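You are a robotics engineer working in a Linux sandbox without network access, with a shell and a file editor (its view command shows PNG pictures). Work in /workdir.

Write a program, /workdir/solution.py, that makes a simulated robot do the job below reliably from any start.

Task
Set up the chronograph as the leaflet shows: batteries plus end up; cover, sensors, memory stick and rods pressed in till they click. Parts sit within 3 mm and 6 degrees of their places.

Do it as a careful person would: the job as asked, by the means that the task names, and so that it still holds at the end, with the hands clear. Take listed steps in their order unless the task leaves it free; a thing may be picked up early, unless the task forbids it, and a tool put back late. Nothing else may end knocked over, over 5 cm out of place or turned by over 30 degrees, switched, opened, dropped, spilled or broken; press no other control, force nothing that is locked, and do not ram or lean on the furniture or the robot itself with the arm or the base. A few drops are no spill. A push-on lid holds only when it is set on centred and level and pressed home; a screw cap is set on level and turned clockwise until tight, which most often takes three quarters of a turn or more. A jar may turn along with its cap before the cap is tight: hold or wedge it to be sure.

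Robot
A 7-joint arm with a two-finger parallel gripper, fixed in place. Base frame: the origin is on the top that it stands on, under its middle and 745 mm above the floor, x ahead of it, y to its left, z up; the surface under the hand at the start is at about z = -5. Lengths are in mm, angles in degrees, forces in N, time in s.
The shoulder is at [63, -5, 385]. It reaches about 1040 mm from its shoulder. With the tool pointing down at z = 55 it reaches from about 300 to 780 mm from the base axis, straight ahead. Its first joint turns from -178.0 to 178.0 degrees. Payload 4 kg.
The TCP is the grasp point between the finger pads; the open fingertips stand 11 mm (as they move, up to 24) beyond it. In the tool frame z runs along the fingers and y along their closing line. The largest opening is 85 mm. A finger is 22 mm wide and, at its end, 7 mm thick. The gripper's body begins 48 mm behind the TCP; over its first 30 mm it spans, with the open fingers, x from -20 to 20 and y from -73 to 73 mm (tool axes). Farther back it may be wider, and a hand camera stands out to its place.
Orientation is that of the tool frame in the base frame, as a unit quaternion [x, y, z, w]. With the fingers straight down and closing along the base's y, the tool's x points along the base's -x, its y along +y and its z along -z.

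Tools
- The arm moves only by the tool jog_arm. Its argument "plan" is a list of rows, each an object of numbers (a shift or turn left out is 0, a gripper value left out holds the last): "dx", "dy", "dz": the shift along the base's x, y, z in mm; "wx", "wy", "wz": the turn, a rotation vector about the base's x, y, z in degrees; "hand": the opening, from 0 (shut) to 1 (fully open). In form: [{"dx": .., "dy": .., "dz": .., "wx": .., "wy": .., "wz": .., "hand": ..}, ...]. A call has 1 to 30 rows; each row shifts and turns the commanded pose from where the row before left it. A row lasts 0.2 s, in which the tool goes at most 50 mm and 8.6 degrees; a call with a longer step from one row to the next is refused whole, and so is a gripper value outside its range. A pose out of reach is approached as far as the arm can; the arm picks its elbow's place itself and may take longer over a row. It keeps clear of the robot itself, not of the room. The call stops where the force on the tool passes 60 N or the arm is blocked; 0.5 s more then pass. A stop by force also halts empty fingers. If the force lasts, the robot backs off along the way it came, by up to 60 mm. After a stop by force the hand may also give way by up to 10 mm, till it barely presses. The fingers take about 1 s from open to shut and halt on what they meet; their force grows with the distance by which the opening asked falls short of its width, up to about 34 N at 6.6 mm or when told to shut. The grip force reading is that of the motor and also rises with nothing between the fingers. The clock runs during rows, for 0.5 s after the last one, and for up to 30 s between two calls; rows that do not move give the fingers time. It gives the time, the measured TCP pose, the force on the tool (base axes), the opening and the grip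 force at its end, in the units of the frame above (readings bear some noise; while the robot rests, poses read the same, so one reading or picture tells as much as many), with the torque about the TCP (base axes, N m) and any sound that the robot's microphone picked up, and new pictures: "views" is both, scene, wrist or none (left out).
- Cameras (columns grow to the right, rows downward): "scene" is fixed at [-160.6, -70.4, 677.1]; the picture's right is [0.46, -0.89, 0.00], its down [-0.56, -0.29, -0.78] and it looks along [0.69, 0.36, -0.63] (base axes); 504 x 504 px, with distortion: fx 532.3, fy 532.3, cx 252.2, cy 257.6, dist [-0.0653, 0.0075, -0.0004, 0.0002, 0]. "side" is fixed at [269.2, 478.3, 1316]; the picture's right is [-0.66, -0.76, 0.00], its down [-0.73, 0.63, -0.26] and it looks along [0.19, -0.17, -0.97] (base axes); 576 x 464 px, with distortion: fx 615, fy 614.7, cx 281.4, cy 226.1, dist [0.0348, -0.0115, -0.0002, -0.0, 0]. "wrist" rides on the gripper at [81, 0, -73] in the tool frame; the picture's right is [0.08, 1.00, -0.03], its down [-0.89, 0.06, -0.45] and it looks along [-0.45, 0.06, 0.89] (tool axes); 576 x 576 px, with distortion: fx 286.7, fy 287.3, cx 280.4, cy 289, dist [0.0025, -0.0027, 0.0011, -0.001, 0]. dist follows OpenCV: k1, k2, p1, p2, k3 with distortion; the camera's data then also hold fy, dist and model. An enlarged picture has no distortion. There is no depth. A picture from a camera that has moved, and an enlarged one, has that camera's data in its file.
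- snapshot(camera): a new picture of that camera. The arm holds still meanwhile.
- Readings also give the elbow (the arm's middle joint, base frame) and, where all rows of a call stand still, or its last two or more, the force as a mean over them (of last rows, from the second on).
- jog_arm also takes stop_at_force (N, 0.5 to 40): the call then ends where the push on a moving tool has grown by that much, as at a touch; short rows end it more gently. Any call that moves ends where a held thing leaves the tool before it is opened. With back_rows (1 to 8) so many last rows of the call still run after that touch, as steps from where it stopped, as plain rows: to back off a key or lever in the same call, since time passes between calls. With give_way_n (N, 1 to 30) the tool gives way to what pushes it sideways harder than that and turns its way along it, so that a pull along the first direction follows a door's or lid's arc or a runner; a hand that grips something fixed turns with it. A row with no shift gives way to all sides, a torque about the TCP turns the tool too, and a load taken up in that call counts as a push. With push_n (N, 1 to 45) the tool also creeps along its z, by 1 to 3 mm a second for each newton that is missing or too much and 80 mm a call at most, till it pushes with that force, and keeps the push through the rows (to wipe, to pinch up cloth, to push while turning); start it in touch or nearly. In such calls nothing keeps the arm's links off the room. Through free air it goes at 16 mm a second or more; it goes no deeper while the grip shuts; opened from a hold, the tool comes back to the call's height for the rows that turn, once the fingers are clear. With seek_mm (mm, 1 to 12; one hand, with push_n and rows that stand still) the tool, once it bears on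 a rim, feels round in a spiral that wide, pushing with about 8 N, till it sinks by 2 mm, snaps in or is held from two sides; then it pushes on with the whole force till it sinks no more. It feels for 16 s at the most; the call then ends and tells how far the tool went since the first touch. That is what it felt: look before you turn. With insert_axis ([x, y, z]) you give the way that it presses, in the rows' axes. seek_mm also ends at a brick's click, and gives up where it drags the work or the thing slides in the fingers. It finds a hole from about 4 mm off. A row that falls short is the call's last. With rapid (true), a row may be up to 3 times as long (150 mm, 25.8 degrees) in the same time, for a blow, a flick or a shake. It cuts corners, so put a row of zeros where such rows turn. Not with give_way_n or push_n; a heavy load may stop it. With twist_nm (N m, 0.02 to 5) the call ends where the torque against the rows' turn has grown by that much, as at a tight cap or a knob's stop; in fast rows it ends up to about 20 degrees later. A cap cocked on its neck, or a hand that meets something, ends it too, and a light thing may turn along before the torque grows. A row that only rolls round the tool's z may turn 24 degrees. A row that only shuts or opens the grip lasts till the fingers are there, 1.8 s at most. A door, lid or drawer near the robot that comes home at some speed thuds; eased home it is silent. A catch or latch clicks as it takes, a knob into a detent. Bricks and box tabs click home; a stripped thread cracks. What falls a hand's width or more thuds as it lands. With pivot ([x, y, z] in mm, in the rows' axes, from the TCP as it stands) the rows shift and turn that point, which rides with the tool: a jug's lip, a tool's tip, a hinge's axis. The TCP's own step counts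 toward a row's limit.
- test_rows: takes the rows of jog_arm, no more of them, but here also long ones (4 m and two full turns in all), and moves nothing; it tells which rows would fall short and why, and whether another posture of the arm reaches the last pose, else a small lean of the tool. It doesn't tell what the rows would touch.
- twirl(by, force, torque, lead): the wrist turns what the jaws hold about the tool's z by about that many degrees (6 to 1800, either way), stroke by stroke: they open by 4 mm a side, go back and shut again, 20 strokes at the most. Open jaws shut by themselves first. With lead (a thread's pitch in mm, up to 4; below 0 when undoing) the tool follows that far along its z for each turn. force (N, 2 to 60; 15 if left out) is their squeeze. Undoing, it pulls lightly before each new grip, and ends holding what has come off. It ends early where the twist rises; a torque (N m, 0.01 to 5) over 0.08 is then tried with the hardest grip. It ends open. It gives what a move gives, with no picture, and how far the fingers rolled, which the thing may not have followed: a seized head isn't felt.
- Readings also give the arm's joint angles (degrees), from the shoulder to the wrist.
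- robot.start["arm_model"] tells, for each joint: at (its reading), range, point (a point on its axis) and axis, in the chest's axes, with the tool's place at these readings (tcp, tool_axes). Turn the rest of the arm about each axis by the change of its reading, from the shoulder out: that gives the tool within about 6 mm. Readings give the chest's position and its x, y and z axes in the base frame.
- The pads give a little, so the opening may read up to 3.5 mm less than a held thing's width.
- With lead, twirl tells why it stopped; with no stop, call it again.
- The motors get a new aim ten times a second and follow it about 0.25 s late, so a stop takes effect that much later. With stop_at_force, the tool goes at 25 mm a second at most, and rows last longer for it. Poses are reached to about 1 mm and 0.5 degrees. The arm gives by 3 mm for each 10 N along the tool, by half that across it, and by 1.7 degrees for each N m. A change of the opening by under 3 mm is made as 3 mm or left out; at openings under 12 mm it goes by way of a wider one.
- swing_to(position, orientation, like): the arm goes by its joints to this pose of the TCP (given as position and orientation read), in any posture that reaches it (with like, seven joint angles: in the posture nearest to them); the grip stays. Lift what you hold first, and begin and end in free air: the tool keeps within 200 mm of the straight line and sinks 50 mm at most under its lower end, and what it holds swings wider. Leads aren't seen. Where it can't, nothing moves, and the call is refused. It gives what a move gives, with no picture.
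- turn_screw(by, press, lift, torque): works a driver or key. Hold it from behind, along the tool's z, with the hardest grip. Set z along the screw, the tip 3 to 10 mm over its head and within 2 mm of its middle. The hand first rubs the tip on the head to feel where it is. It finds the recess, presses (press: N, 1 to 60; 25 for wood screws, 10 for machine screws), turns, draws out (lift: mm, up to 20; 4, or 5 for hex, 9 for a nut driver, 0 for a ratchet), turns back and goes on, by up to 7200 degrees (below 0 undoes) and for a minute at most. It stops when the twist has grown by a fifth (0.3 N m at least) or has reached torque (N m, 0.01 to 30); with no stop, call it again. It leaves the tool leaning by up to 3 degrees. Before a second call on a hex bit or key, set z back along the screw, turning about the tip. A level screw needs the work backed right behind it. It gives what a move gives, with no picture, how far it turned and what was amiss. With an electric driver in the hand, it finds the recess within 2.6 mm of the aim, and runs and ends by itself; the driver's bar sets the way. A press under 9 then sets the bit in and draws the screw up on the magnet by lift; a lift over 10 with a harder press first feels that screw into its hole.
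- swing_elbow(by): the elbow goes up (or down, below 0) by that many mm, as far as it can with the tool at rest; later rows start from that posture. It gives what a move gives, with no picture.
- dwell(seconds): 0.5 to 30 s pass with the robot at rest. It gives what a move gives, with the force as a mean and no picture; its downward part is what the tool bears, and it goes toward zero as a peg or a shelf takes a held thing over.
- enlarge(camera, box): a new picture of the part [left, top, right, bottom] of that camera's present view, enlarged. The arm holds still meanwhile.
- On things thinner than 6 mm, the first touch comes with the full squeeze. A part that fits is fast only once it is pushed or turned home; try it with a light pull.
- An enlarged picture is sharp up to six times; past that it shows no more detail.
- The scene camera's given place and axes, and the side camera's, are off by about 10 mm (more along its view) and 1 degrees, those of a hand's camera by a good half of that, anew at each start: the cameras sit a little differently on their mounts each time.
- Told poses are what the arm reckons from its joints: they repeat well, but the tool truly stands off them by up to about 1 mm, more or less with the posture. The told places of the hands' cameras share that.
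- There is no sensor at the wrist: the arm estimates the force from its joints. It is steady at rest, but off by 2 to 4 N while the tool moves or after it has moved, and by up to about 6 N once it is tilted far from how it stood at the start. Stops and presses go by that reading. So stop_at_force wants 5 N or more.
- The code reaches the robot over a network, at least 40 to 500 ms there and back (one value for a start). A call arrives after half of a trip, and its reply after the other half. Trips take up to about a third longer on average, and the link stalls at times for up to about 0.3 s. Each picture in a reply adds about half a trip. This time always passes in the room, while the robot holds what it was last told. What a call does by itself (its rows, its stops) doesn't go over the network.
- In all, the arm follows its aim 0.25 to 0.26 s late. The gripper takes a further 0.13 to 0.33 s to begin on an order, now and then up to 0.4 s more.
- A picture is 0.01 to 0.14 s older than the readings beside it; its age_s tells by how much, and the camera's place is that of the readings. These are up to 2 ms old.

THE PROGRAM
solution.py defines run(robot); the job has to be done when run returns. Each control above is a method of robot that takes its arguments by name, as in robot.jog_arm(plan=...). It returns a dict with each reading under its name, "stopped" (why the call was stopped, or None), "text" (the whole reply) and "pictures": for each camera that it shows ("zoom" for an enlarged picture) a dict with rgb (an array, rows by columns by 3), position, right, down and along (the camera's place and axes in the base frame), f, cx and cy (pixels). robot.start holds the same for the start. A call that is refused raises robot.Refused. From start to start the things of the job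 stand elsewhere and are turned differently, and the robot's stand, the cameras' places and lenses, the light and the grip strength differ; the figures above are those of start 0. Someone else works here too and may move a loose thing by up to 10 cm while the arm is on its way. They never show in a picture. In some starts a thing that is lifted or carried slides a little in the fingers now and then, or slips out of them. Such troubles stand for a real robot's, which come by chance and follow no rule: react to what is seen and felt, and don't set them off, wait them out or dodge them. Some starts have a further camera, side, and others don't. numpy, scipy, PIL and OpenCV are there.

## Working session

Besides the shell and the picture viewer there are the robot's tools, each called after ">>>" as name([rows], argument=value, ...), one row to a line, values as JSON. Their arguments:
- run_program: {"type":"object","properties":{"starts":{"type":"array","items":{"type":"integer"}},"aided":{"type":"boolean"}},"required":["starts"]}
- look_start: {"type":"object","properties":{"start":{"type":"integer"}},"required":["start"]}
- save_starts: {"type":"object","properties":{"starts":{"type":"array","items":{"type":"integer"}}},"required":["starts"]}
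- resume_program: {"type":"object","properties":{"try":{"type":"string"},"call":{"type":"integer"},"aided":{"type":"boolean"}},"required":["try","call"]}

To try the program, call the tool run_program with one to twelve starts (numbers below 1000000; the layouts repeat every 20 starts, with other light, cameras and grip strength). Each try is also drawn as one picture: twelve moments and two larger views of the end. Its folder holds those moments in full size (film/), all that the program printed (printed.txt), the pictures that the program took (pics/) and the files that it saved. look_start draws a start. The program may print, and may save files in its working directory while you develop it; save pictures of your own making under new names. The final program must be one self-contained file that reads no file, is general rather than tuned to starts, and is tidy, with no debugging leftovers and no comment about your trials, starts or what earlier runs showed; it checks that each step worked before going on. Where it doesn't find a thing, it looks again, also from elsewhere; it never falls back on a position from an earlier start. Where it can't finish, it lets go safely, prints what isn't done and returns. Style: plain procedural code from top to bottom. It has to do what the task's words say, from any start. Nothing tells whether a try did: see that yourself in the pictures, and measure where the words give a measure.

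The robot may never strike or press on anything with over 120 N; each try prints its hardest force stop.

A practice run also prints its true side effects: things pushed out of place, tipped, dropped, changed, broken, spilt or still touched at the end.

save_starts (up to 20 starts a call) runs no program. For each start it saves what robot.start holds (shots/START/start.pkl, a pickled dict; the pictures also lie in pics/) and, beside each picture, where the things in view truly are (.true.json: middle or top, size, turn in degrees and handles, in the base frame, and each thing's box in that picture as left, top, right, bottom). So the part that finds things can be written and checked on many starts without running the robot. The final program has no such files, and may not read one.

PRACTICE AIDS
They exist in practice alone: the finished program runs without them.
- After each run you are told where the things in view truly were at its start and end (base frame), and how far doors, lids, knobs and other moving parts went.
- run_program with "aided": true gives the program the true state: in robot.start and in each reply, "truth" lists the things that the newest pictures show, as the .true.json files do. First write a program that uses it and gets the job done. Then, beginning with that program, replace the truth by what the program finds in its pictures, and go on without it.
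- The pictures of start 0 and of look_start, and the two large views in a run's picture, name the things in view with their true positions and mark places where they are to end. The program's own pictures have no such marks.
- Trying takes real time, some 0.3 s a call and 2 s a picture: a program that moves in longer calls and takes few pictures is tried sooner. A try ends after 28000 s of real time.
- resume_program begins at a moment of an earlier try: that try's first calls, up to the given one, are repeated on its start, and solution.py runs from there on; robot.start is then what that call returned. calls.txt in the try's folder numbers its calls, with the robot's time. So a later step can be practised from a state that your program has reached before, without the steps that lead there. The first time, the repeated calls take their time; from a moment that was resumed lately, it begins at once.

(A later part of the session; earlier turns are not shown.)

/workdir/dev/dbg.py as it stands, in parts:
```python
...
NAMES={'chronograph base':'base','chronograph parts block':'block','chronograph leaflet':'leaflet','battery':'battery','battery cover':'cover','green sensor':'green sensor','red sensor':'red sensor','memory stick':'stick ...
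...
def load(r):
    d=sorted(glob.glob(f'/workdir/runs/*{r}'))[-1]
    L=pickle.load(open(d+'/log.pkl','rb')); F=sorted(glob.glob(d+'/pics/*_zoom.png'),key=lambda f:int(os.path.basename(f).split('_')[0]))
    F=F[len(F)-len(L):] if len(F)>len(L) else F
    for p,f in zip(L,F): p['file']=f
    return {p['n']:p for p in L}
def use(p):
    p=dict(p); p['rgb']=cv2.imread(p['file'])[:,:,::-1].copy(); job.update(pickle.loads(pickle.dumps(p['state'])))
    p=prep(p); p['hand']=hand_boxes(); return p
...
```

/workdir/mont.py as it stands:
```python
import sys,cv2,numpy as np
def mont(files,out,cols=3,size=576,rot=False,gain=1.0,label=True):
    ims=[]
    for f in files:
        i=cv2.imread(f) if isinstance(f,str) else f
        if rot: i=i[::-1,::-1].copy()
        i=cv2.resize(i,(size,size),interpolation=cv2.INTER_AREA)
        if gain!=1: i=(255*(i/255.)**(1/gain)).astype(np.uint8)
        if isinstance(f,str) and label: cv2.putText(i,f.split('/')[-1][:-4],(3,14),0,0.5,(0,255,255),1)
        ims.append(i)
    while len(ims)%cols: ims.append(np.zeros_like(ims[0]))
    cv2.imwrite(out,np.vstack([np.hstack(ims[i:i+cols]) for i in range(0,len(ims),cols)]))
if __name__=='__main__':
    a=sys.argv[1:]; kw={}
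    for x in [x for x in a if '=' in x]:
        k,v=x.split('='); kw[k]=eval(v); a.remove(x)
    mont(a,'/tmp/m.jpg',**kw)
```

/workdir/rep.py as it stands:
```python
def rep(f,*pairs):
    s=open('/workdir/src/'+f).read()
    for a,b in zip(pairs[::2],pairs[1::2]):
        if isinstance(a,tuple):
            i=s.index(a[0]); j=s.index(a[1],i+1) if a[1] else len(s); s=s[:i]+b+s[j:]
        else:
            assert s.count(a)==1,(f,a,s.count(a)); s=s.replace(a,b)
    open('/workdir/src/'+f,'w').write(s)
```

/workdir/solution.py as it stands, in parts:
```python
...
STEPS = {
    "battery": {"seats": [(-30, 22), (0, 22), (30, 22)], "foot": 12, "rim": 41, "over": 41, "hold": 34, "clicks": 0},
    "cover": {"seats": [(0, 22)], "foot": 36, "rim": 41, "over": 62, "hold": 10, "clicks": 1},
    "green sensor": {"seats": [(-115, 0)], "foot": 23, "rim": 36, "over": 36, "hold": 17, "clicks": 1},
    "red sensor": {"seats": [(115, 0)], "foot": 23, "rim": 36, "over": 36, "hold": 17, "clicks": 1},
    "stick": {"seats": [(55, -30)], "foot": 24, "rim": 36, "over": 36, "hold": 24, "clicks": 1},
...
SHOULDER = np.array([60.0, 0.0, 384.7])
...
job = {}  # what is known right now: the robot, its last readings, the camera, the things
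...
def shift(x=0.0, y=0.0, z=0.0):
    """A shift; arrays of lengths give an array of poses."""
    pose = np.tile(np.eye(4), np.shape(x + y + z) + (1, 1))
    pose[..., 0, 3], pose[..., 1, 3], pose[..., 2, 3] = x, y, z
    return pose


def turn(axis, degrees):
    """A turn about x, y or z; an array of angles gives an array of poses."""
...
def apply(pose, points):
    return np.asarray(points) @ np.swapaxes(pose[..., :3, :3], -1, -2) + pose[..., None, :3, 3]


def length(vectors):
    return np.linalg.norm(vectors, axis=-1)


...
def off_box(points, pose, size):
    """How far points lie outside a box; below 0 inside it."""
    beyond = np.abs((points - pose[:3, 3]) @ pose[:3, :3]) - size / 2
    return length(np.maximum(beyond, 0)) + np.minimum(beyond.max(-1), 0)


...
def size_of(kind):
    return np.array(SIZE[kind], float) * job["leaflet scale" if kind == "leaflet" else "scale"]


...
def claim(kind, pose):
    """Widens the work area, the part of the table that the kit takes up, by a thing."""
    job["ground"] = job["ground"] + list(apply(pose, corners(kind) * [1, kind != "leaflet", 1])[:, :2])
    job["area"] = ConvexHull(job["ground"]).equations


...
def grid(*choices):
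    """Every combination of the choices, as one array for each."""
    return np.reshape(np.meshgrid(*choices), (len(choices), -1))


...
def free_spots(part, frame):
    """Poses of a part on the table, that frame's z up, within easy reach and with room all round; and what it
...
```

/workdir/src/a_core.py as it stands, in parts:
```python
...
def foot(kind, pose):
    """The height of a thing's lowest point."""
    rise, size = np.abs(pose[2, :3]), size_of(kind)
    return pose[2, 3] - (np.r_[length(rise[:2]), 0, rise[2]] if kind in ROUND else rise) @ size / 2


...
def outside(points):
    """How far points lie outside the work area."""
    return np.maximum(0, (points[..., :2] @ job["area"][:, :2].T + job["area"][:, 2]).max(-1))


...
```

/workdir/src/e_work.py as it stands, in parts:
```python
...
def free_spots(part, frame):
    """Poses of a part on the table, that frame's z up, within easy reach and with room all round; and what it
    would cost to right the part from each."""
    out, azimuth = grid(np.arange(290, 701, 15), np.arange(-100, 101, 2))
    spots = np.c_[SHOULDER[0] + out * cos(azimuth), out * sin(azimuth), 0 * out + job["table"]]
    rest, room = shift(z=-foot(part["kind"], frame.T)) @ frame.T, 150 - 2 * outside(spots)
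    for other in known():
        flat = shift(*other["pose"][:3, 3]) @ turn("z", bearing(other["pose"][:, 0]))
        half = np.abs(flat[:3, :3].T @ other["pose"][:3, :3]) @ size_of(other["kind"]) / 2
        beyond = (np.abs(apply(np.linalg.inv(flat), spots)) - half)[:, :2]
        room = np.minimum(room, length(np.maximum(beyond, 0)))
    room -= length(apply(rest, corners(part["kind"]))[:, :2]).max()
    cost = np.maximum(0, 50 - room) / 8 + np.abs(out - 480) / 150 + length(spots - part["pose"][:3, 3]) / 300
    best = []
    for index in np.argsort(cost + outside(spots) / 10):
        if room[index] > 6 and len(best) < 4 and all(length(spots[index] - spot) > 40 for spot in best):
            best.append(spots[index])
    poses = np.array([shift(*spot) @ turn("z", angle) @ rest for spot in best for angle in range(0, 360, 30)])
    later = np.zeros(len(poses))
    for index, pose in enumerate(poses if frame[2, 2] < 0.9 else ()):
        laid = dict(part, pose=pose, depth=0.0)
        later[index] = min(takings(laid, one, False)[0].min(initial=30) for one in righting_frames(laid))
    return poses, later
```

View /tmp/m.jpg

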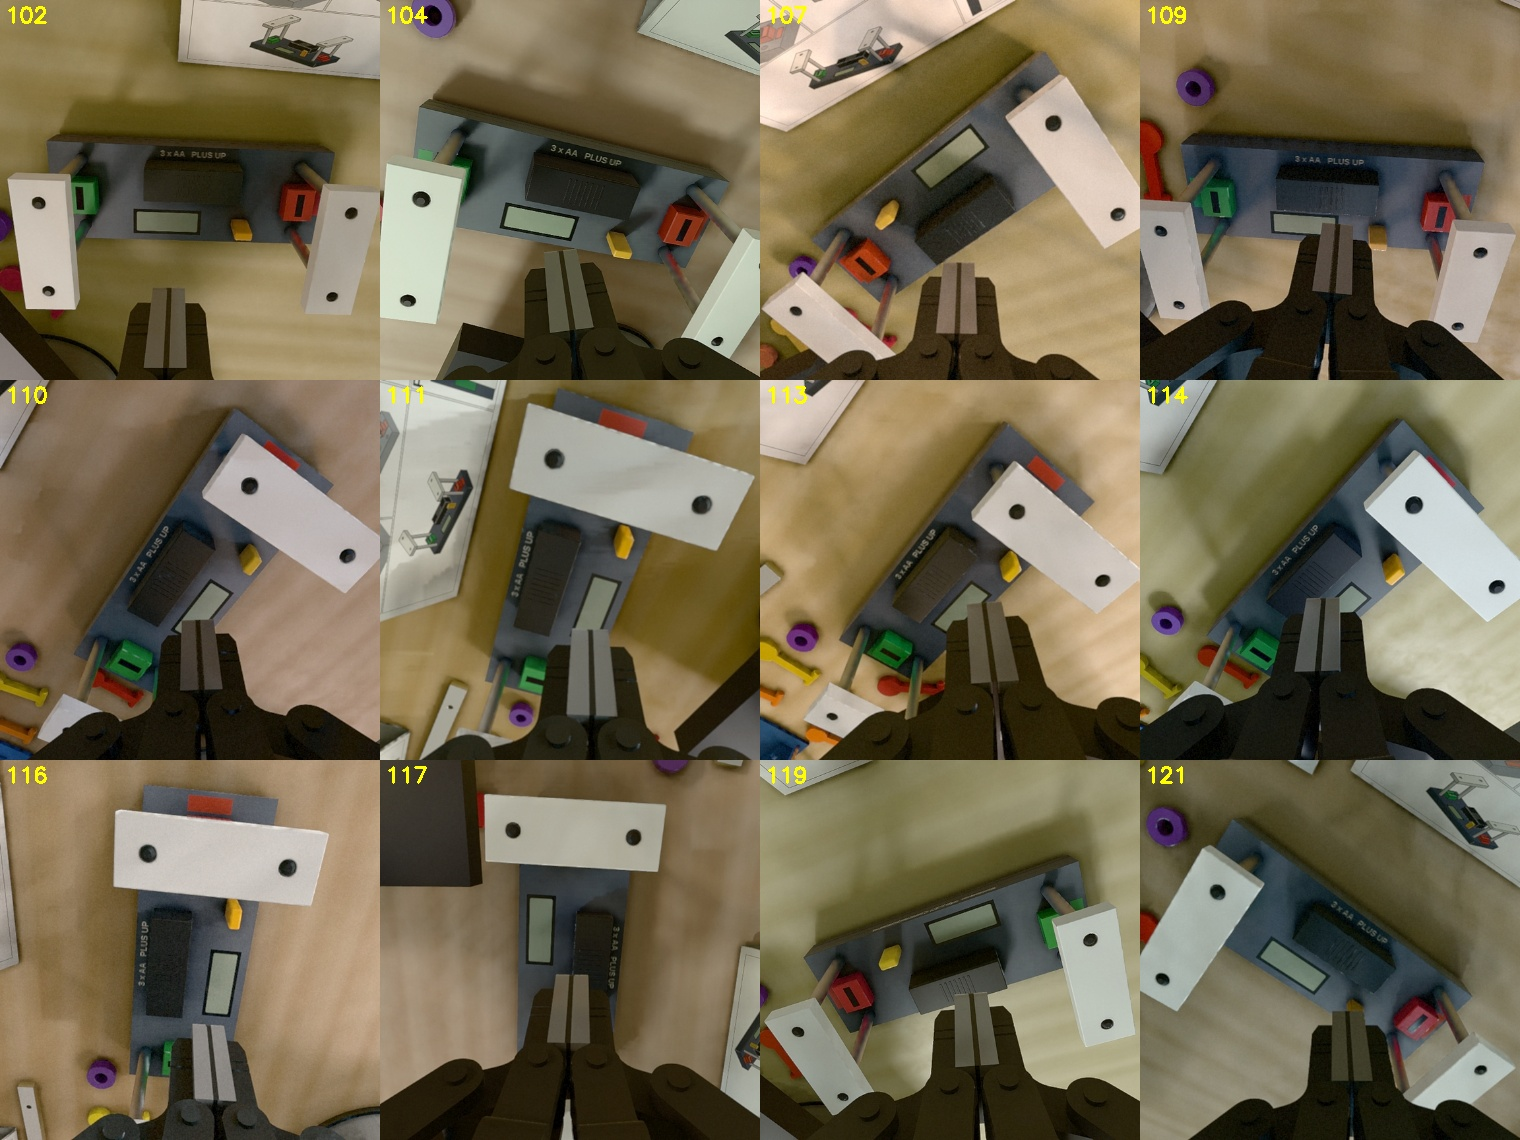

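```bash
cd /workdir && python3 - <<'E'
import cv2,glob,os,numpy as np,re
rows=[]
def run(s):
    d=f'runs/036_start{s}/'; c=[l.split() for l in open(d+'calls.txt')]
    q=''.join({'enlarge':'P','jog_arm':'.','swing_to':'S'}.get(x[3],'?') for x in c if len(x)>3)
    en=[i+1 for i,x in enumerate(q) if x=='P']
    return q,en,dict(zip(en,sorted(glob.glob(d+'pics/*_zoom.png'),key=lambda f:int(os.path.basename(f).split('_')[0]))))
for s in (102,104,107,109,110,111,113,114,116,117,119,121): print(s,'grasps',len(re.findall(r'SP\.{6}(?!\.)',run(s)[0])),end='; ')
print()
ev=[(102,162),(104,202),(104,463),(111,173),(113,196),(117,64),(117,420),(119,64),(121,233)]
q=run(113)[0]; ev.append((113,[m.start() for m in re.finditer(r'SPPP\.',q)][3]+3))
for s,n in ev:
    q,en,F=run(s); print(s,n,q[max(0,n-26):n-1],'|',q[n-1:n+28])
    ims=[]
    for k in [k for k in en if k<n][-1:]+[k for k in en if k>=n][:3]:
        im=cv2.resize(cv2.imread(F[k]),(190,190)); im=(255*(im/255.)**.7).astype(np.uint8); cv2.putText(im,f'{s}:{k}',(4,16),0,.5,(0,255,255),2); ims.append(im)
    rows.append(np.hstack(ims+[np.zeros((190,12,3),np.uint8)]))
cv2.imwrite('/tmp/m.jpg',np.vstack([np.hstack(rows[i:i+2]) for i in range(0,10,2)]))
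E
cmp solution.py runs/036_start102/solution.py && echo same; grep -nE 'open\(|pickle|truth|DBG|#D|trial|start [0-9]' solution.py; grep -n 'print(' solution.py
```

```text
102 grasps 14; 104 grasps 14; 107 grasps 13; 109 grasps 13; 110 grasps 13; 111 grasps 14; 113 grasps 14; 114 grasps 13; 116 grasps 13; 117 grasps 14; 119 grasps 13; 121 grasps 13; 
102 162 ....S.....P.SP......S.... | SPSPSP.SP......PSPPP.........
104 202 ...S.....P.SP......SS.... | SSPSSPSP.SP......PSPPP.......
104 463 ...PSSSPPP.......S.....P. | SSPSPSPSPSPSPSP.SP......PSSPP
111 173 .S.....P.SP......SSSS.... | SSPSPSP.SSP......PSSSPPP.....
113 196 ...S............SSP...... | SPSPSPSPSPSPSP.SP......PSSSPP
117 64 SPSPSPSPSPSPSPSPSP.S..... | SPSPSPSP.SP......PSSPPP......
117 420 ...PSPPP.......SSSP...... | SPSPSPSPSPSP.SP......PSSPPP..
119 64 PSPSPSPSPSPSPSPSP.SS..... | SSPSPSPSP.SP......PSSPPP.....
121 233 ...PSPPP.......S......... | SSSPSSPSP.SP......PSSPPP.....
113 165 ......S.....P.SP......PSP | PP.......S............SSP....
same
1690:        print(f"Nothing is done: the {missing} was not found.")
1699:    print("Not done: " + ", ".join(kind for kind, _ in todo) if todo else "The chronograph is set up.")
```

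View /tmp/m.jpg

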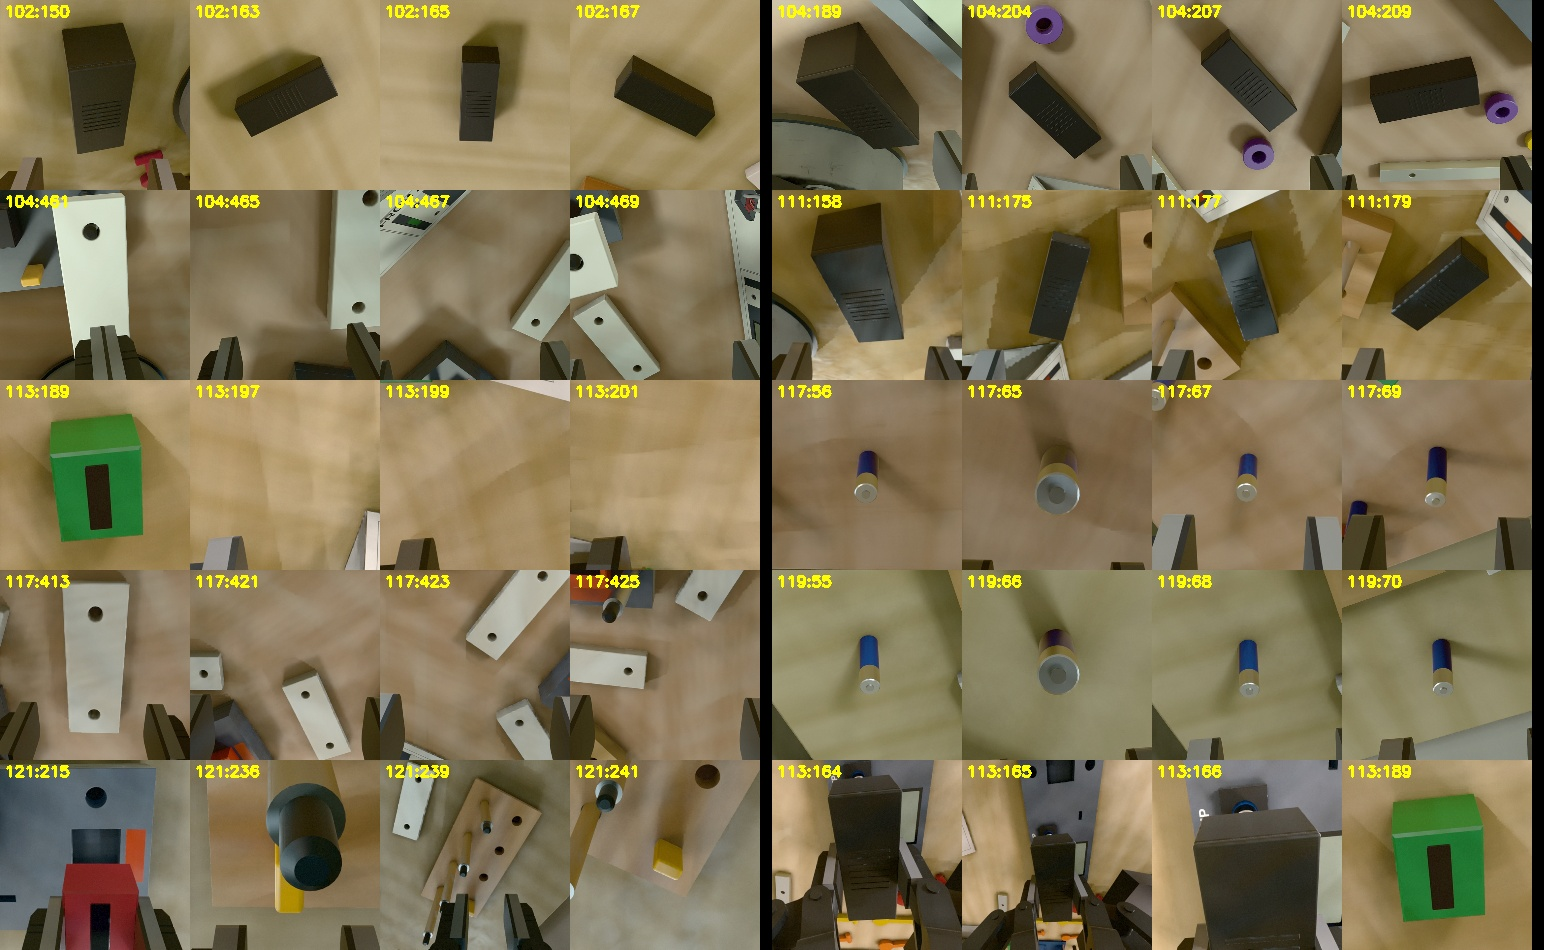

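```bash
cd /workdir && cp solution.py old/solution_v29_12of12.py; cat > dev/t_spot.py <<'E'
exec(open('/workdir/dev/dbg.py').read())
RUNS=['023_start40','024_start41','023_start42','030_start43','030_start44','031_start45','027_start46','026_start47','026_start48','027_start49','026_start50','019_start31','021_start32','021_start33','024_start54','022_start35','027_start56','026_start57','023_start58','023_start59']
names=set()
for s,r in enumerate(RUNS):
    L=load(r); T={}
    for n,p in L.items():
        for t in p['truth'] or ():
            if n<60 and t['name'] not in NAMES and t['centre'][2]<60: T[t['name'],tuple(t['centre'])]=t; names.add(t['name'])
    T=list(T.values()); use([p for p in L.values() if 'close_look' in p['tag']][0])
    job['ground']=[np.zeros(2)]
    for t in job['things']: claim(t['kind'],t['pose'])
    box=[(shift(*t['centre'][:2],0)@turn('z',t['yaw']),np.r_[t['size'][:2],500]) for t in T]
    C=np.vstack([apply(P,grid((-.5,.5),(-.5,.5),(0,)).T*S) for P,S in box]); sd=(C[:,:2]@job['area'][:,:2].T+job['area'][:,2]).max(-1); far=length(C[:,:2]-SHOULDER[:2])>240
    out=[]
    for k in STEPS:
        P=[t for t in job['things'] if t['kind']==k]; d=[]
        for t in P:
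            job['held']=t; S=free_spots(t,shift())[0][::12,:3,3]
            d.append(min(off_box(S,*b).min() for b in box)-length(size_of(k)[:2])/2)
        job['things']=[t for t in job['things'] if t['kind']!=k]; out.append(int(min(d)))
    print(s,len(T),'deepest',int(sd.min()),int(sd[far].min()),'gaps',out)
print(names)
E
python3 dev/t_spot.py
```

```text
0 2 deepest -52 3 gaps [191, 175, 297, 342, 406, 245, 174]
1 3 deepest -87 -13 gaps [326, 266, 328, 305, 341, 333, 286]
2 4 deepest -28 37 gaps [310, 318, 489, 396, 417, 378, 320]
3 3 deepest -15 27 gaps [374, 248, 384, 392, 413, 383, 376]
4 5 deepest 26 26 gaps [34, -2, 46, 653, 698, 615, -10]
5 2 deepest 10 20 gaps [301, 334, 419, 368, 456, 302, 320]
6 2 deepest 34 34 gaps [343, 366, 350, 531, 474, 388, 377]
7 3 deepest -89 -20 gaps [303, 271, 342, 277, 360, 333, 221]
8 4 deepest -39 13 gaps [312, 237, 382, 372, 376, 364, 280]
9 4 deepest -31 3 gaps [117, 50, 127, 127, 240, 242, 37]
10 3 deepest -22 11 gaps [184, 237, 152, 439, 446, 238, 310]
11 3 deepest 52 52 gaps [522, 564, 606, 606, 717, 610, 403]
12 2 deepest 18 39 gaps [419, 374, 459, 475, 452, 433, 346]
13 2 deepest -26 35 gaps [453, 264, 495, 495, 460, 277, 215]
14 3 deepest 2 30 gaps [394, 360, 408, 395, 415, 260, 366]
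15 5 deepest 2 2 gaps [13, -44, 308, 0, 641, 643, 282]
16 3 deepest -32 10 gaps [321, 255, 351, 314, 357, 343, 255]
17 2 deepest -46 37 gaps [390, 240, 469, 363, 363, 317, 232]
18 3 deepest 29 29 gaps [613, 551, 428, 661, 626, 628, 543]
19 4 deepest 0 26 gaps [243, 264, 404, 414, 407, 409, 327]
{'orange paddle', 'reducer ring', 'yellow paddle', 'thumb nut', 'red paddle', 'keeper bar'}
```

```bash
cd /workdir && cat mc.sh && diff -rq src old/src_v29; bash mc.sh '[-22,-24,-31,-35]'; python3 - <<'E'
from rep import rep
rep('e_work.py','''    would cost to right the part from each."""
''','''    would cost to right the part from each. Past the base, as seen from the block, the table counts as taken."""
''',
'''    rest, room = shift(z=-foot(part["kind"], frame.T)) @ frame.T, 150 - 2 * outside(spots)
''','''    rest = shift(z=-foot(part["kind"], frame.T)) @ frame.T
    block = next(thing["pose"][:3, 3] for thing in job["things"] if thing["kind"] == "block")
    room = np.minimum(150 - 2 * outside(spots), length(job["base"]["pose"][:3, 3] - block) + 130 - length(spots - block))
''')
rep('e_work.py','''    room = np.minimum(150 - 2 * outside(spots), length(job["base"]["pose"][:3, 3] - block) + 130 - length(spots - block))
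''','''    past_base = length(spots - block) - length(job["base"]["pose"][:3, 3] - block)
    room = np.minimum(150 - 2 * outside(spots), 130 - past_base)
''')
s=open('dev/t_spot.py').read().replace("d.append(min(off_box(S,*b).min()","len(S)<4 and print('  few',k,len(S)); d.append(min(off_box(S,*b).min(initial=999)"); open('dev/t_spot.py','w').write(s)
E
python3 dev/t_spot.py; bash mc.sh '[-22,-24,-31,-35]'
```

```text
export OMP_NUM_THREADS=1 OPENBLAS_NUM_THREADS=1; cd /workdir
(timeout 5000 python3 dev/t_mc.py "list($1)[::2]" > /tmp/a.txt 2>&1 & timeout 5000 python3 dev/t_mc.py "list($1)[1::2]" > /tmp/b.txt 2>&1; wait); cat /tmp/a.txt /tmp/b.txt | sort -n
-31 ok cov23.0 putcov 22
-24 ok cov32.0 putcov 22
-22 ok cov24.2 putcov 19
0 2 deepest -52 3 gaps [191, 175, 297, 342, 406, 245, 174]
1 3 deepest -87 -13 gaps [326, 266, 328, 305, 341, 333, 286]
2 4 deepest -28 37 gaps [310, 318, 489, 396, 417, 378, 320]
3 3 deepest -15 27 gaps [374, 248, 384, 392, 413, 383, 376]
4 5 deepest 26 26 gaps [86, 554, 609, 653, 698, 615, 378]
5 2 deepest 10 20 gaps [301, 334, 419, 368, 456, 302, 320]
6 2 deepest 34 34 gaps [343, 366, 350, 531, 474, 388, 377]
7 3 deepest -89 -20 gaps [303, 271, 342, 277, 360, 333, 221]
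8 4 deepest -39 13 gaps [312, 237, 382, 372, 376, 364, 280]
9 4 deepest -31 3 gaps [117, 187, 127, 127, 240, 242, 180]
10 3 deepest -22 11 gaps [184, 237, 152, 439, 446, 238, 310]
11 3 deepest 52 52 gaps [522, 564, 606, 606, 717, 610, 403]
12 2 deepest 18 39 gaps [419, 374, 459, 475, 452, 433, 346]
13 2 deepest -26 35 gaps [453, 264, 495, 495, 460, 277, 215]
14 3 deepest 2 30 gaps [394, 360, 408, 395, 415, 260, 366]
15 5 deepest 2 2 gaps [104, 278, 308, 308, 641, 643, 282]
16 3 deepest -32 10 gaps [321, 255, 351, 314, 357, 343, 255]
17 2 deepest -46 37 gaps [390, 240, 469, 363, 363, 317, 232]
18 3 deepest 29 29 gaps [613, 551, 428, 661, 626, 628, 543]
19 4 deepest 0 26 gaps [243, 259, 404, 414, 407, 409, 327]
{'orange paddle', 'keeper bar', 'thumb nut', 'red paddle', 'reducer ring', 'yellow paddle'}
-31 ok cov23.0 putcov 23
-24 ok cov32.0 putcov 23
-22 ok cov24.2 putcov 19
```

```bash
cd /workdir && ls && cat build.py && diff <(cat old/src_v29/e_work.py) src/e_work.py; for f in src/*.py; do cmp $f old/src_v29/$(basename $f); done; cmp solution.py old/solution_v29_12of12.py; wc solution.py
```

```text
build.py
dev
lg.sh
mc.sh
mont.py
old
par.sh
pics
rep.py
runs
sd.sh
shots
sm.sh
solution.py
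src
start0
tr.py
view.py
import sys,glob,re
src=''.join(open(f).read() for f in sorted(glob.glob('src/*.py')))
src=re.sub(r'(?m)^(\s*)#D ',r'\1',src) if sys.argv[1:] else re.sub(r'(?m)^ *#D .*\n','',src)
open('solution.py','w').write((src+''.join(open(f'dev/{a}.py').read() for a in sys.argv[1:])).rstrip()+'\n')
compile(open('solution.py').read(),'solution.py','exec')
143c143
<     would cost to right the part from each."""
---
>     would cost to right the part from each. Past the base, as seen from the block, the table counts as taken."""
146c146,149
<     rest, room = shift(z=-foot(part["kind"], frame.T)) @ frame.T, 150 - 2 * outside(spots)
---
>     rest = shift(z=-foot(part["kind"], frame.T)) @ frame.T
>     block = next(thing["pose"][:3, 3] for thing in job["things"] if thing["kind"] == "block")
>     past_base = length(spots - block) - length(job["base"]["pose"][:3, 3] - block)
>     room = np.minimum(150 - 2 * outside(spots), 130 - past_base)
src/e_work.py old/src_v29/e_work.py differ: byte 7953, line 143
 1699 10933 81380 solution.py
```

```bash
cd /workdir && python3 build.py && awk 'length>120' solution.py | wc -l && diff solution.py old/solution_v29_12of12.py; sed -n 135,175p src/e_work.py; python3 -m pyflakes solution.py 2>/dev/null | head
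```

```text
0
1314c1314
<     would cost to right the part from each. Past the base, as seen from the block, the table counts as taken."""
---
>     would cost to right the part from each."""
1317,1320c1317
<     rest = shift(z=-foot(part["kind"], frame.T)) @ frame.T
<     block = next(thing["pose"][:3, 3] for thing in job["things"] if thing["kind"] == "block")
<     past_base = length(spots - block) - length(job["base"]["pose"][:3, 3] - block)
<     room = np.minimum(150 - 2 * outside(spots), 130 - past_base)
---
>     rest, room = shift(z=-foot(part["kind"], frame.T)) @ frame.T, 150 - 2 * outside(spots)
                found.append({"cost": costs[i] + min(setting.get(key, detour), detour), "tool": tools[i],
                              "joints": joints[i], "width": widths[i], "opening": openings[i], "rough": rough,
                              "direct": direct, "frames": [frame, resting_frame(part)]})
    return sorted(found, key=lambda plan: plan["cost"])


def free_spots(part, frame):
    """Poses of a part on the table, that frame's z up, within easy reach and with room all round; and what it
    would cost to right the part from each. Past the base, as seen from the block, the table counts as taken."""
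    out, azimuth = grid(np.arange(290, 701, 15), np.arange(-100, 101, 2))
    spots = np.c_[SHOULDER[0] + out * cos(azimuth), out * sin(azimuth), 0 * out + job["table"]]
    rest = shift(z=-foot(part["kind"], frame.T)) @ frame.T
    block = next(thing["pose"][:3, 3] for thing in job["things"] if thing["kind"] == "block")
    past_base = length(spots - block) - length(job["base"]["pose"][:3, 3] - block)
    room = np.minimum(150 - 2 * outside(spots), 130 - past_base)
    for other in known():
        flat = shift(*other["pose"][:3, 3]) @ turn("z", bearing(other["pose"][:, 0]))
        half = np.abs(flat[:3, :3].T @ other["pose"][:3, :3]) @ size_of(other["kind"]) / 2
        beyond = (np.abs(apply(np.linalg.inv(flat), spots)) - half)[:, :2]
        room = np.minimum(room, length(np.maximum(beyond, 0)))
    room -= length(apply(rest, corners(part["kind"]))[:, :2]).max()
    cost = np.maximum(0, 50 - room) / 8 + np.abs(out - 480) / 150 + length(spots - part["pose"][:3, 3]) / 300
    best = []
    for index in np.argsort(cost + outside(spots) / 10):
        if room[index] > 6 and len(best) < 4 and all(length(spots[index] - spot) > 40 for spot in best):
            best.append(spots[index])
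    poses = np.array([shift(*spot) @ turn("z", angle) @ rest for spot in best for angle in range(0, 360, 30)])
    later = np.zeros(len(poses))
    for index, pose in enumerate(poses if frame[2, 2] < 0.9 else ()):
        laid = dict(part, pose=pose, depth=0.0)
        later[index] = min(takings(laid, one, False)[0].min(initial=30) for one in righting_frames(laid))
    return poses, later
```

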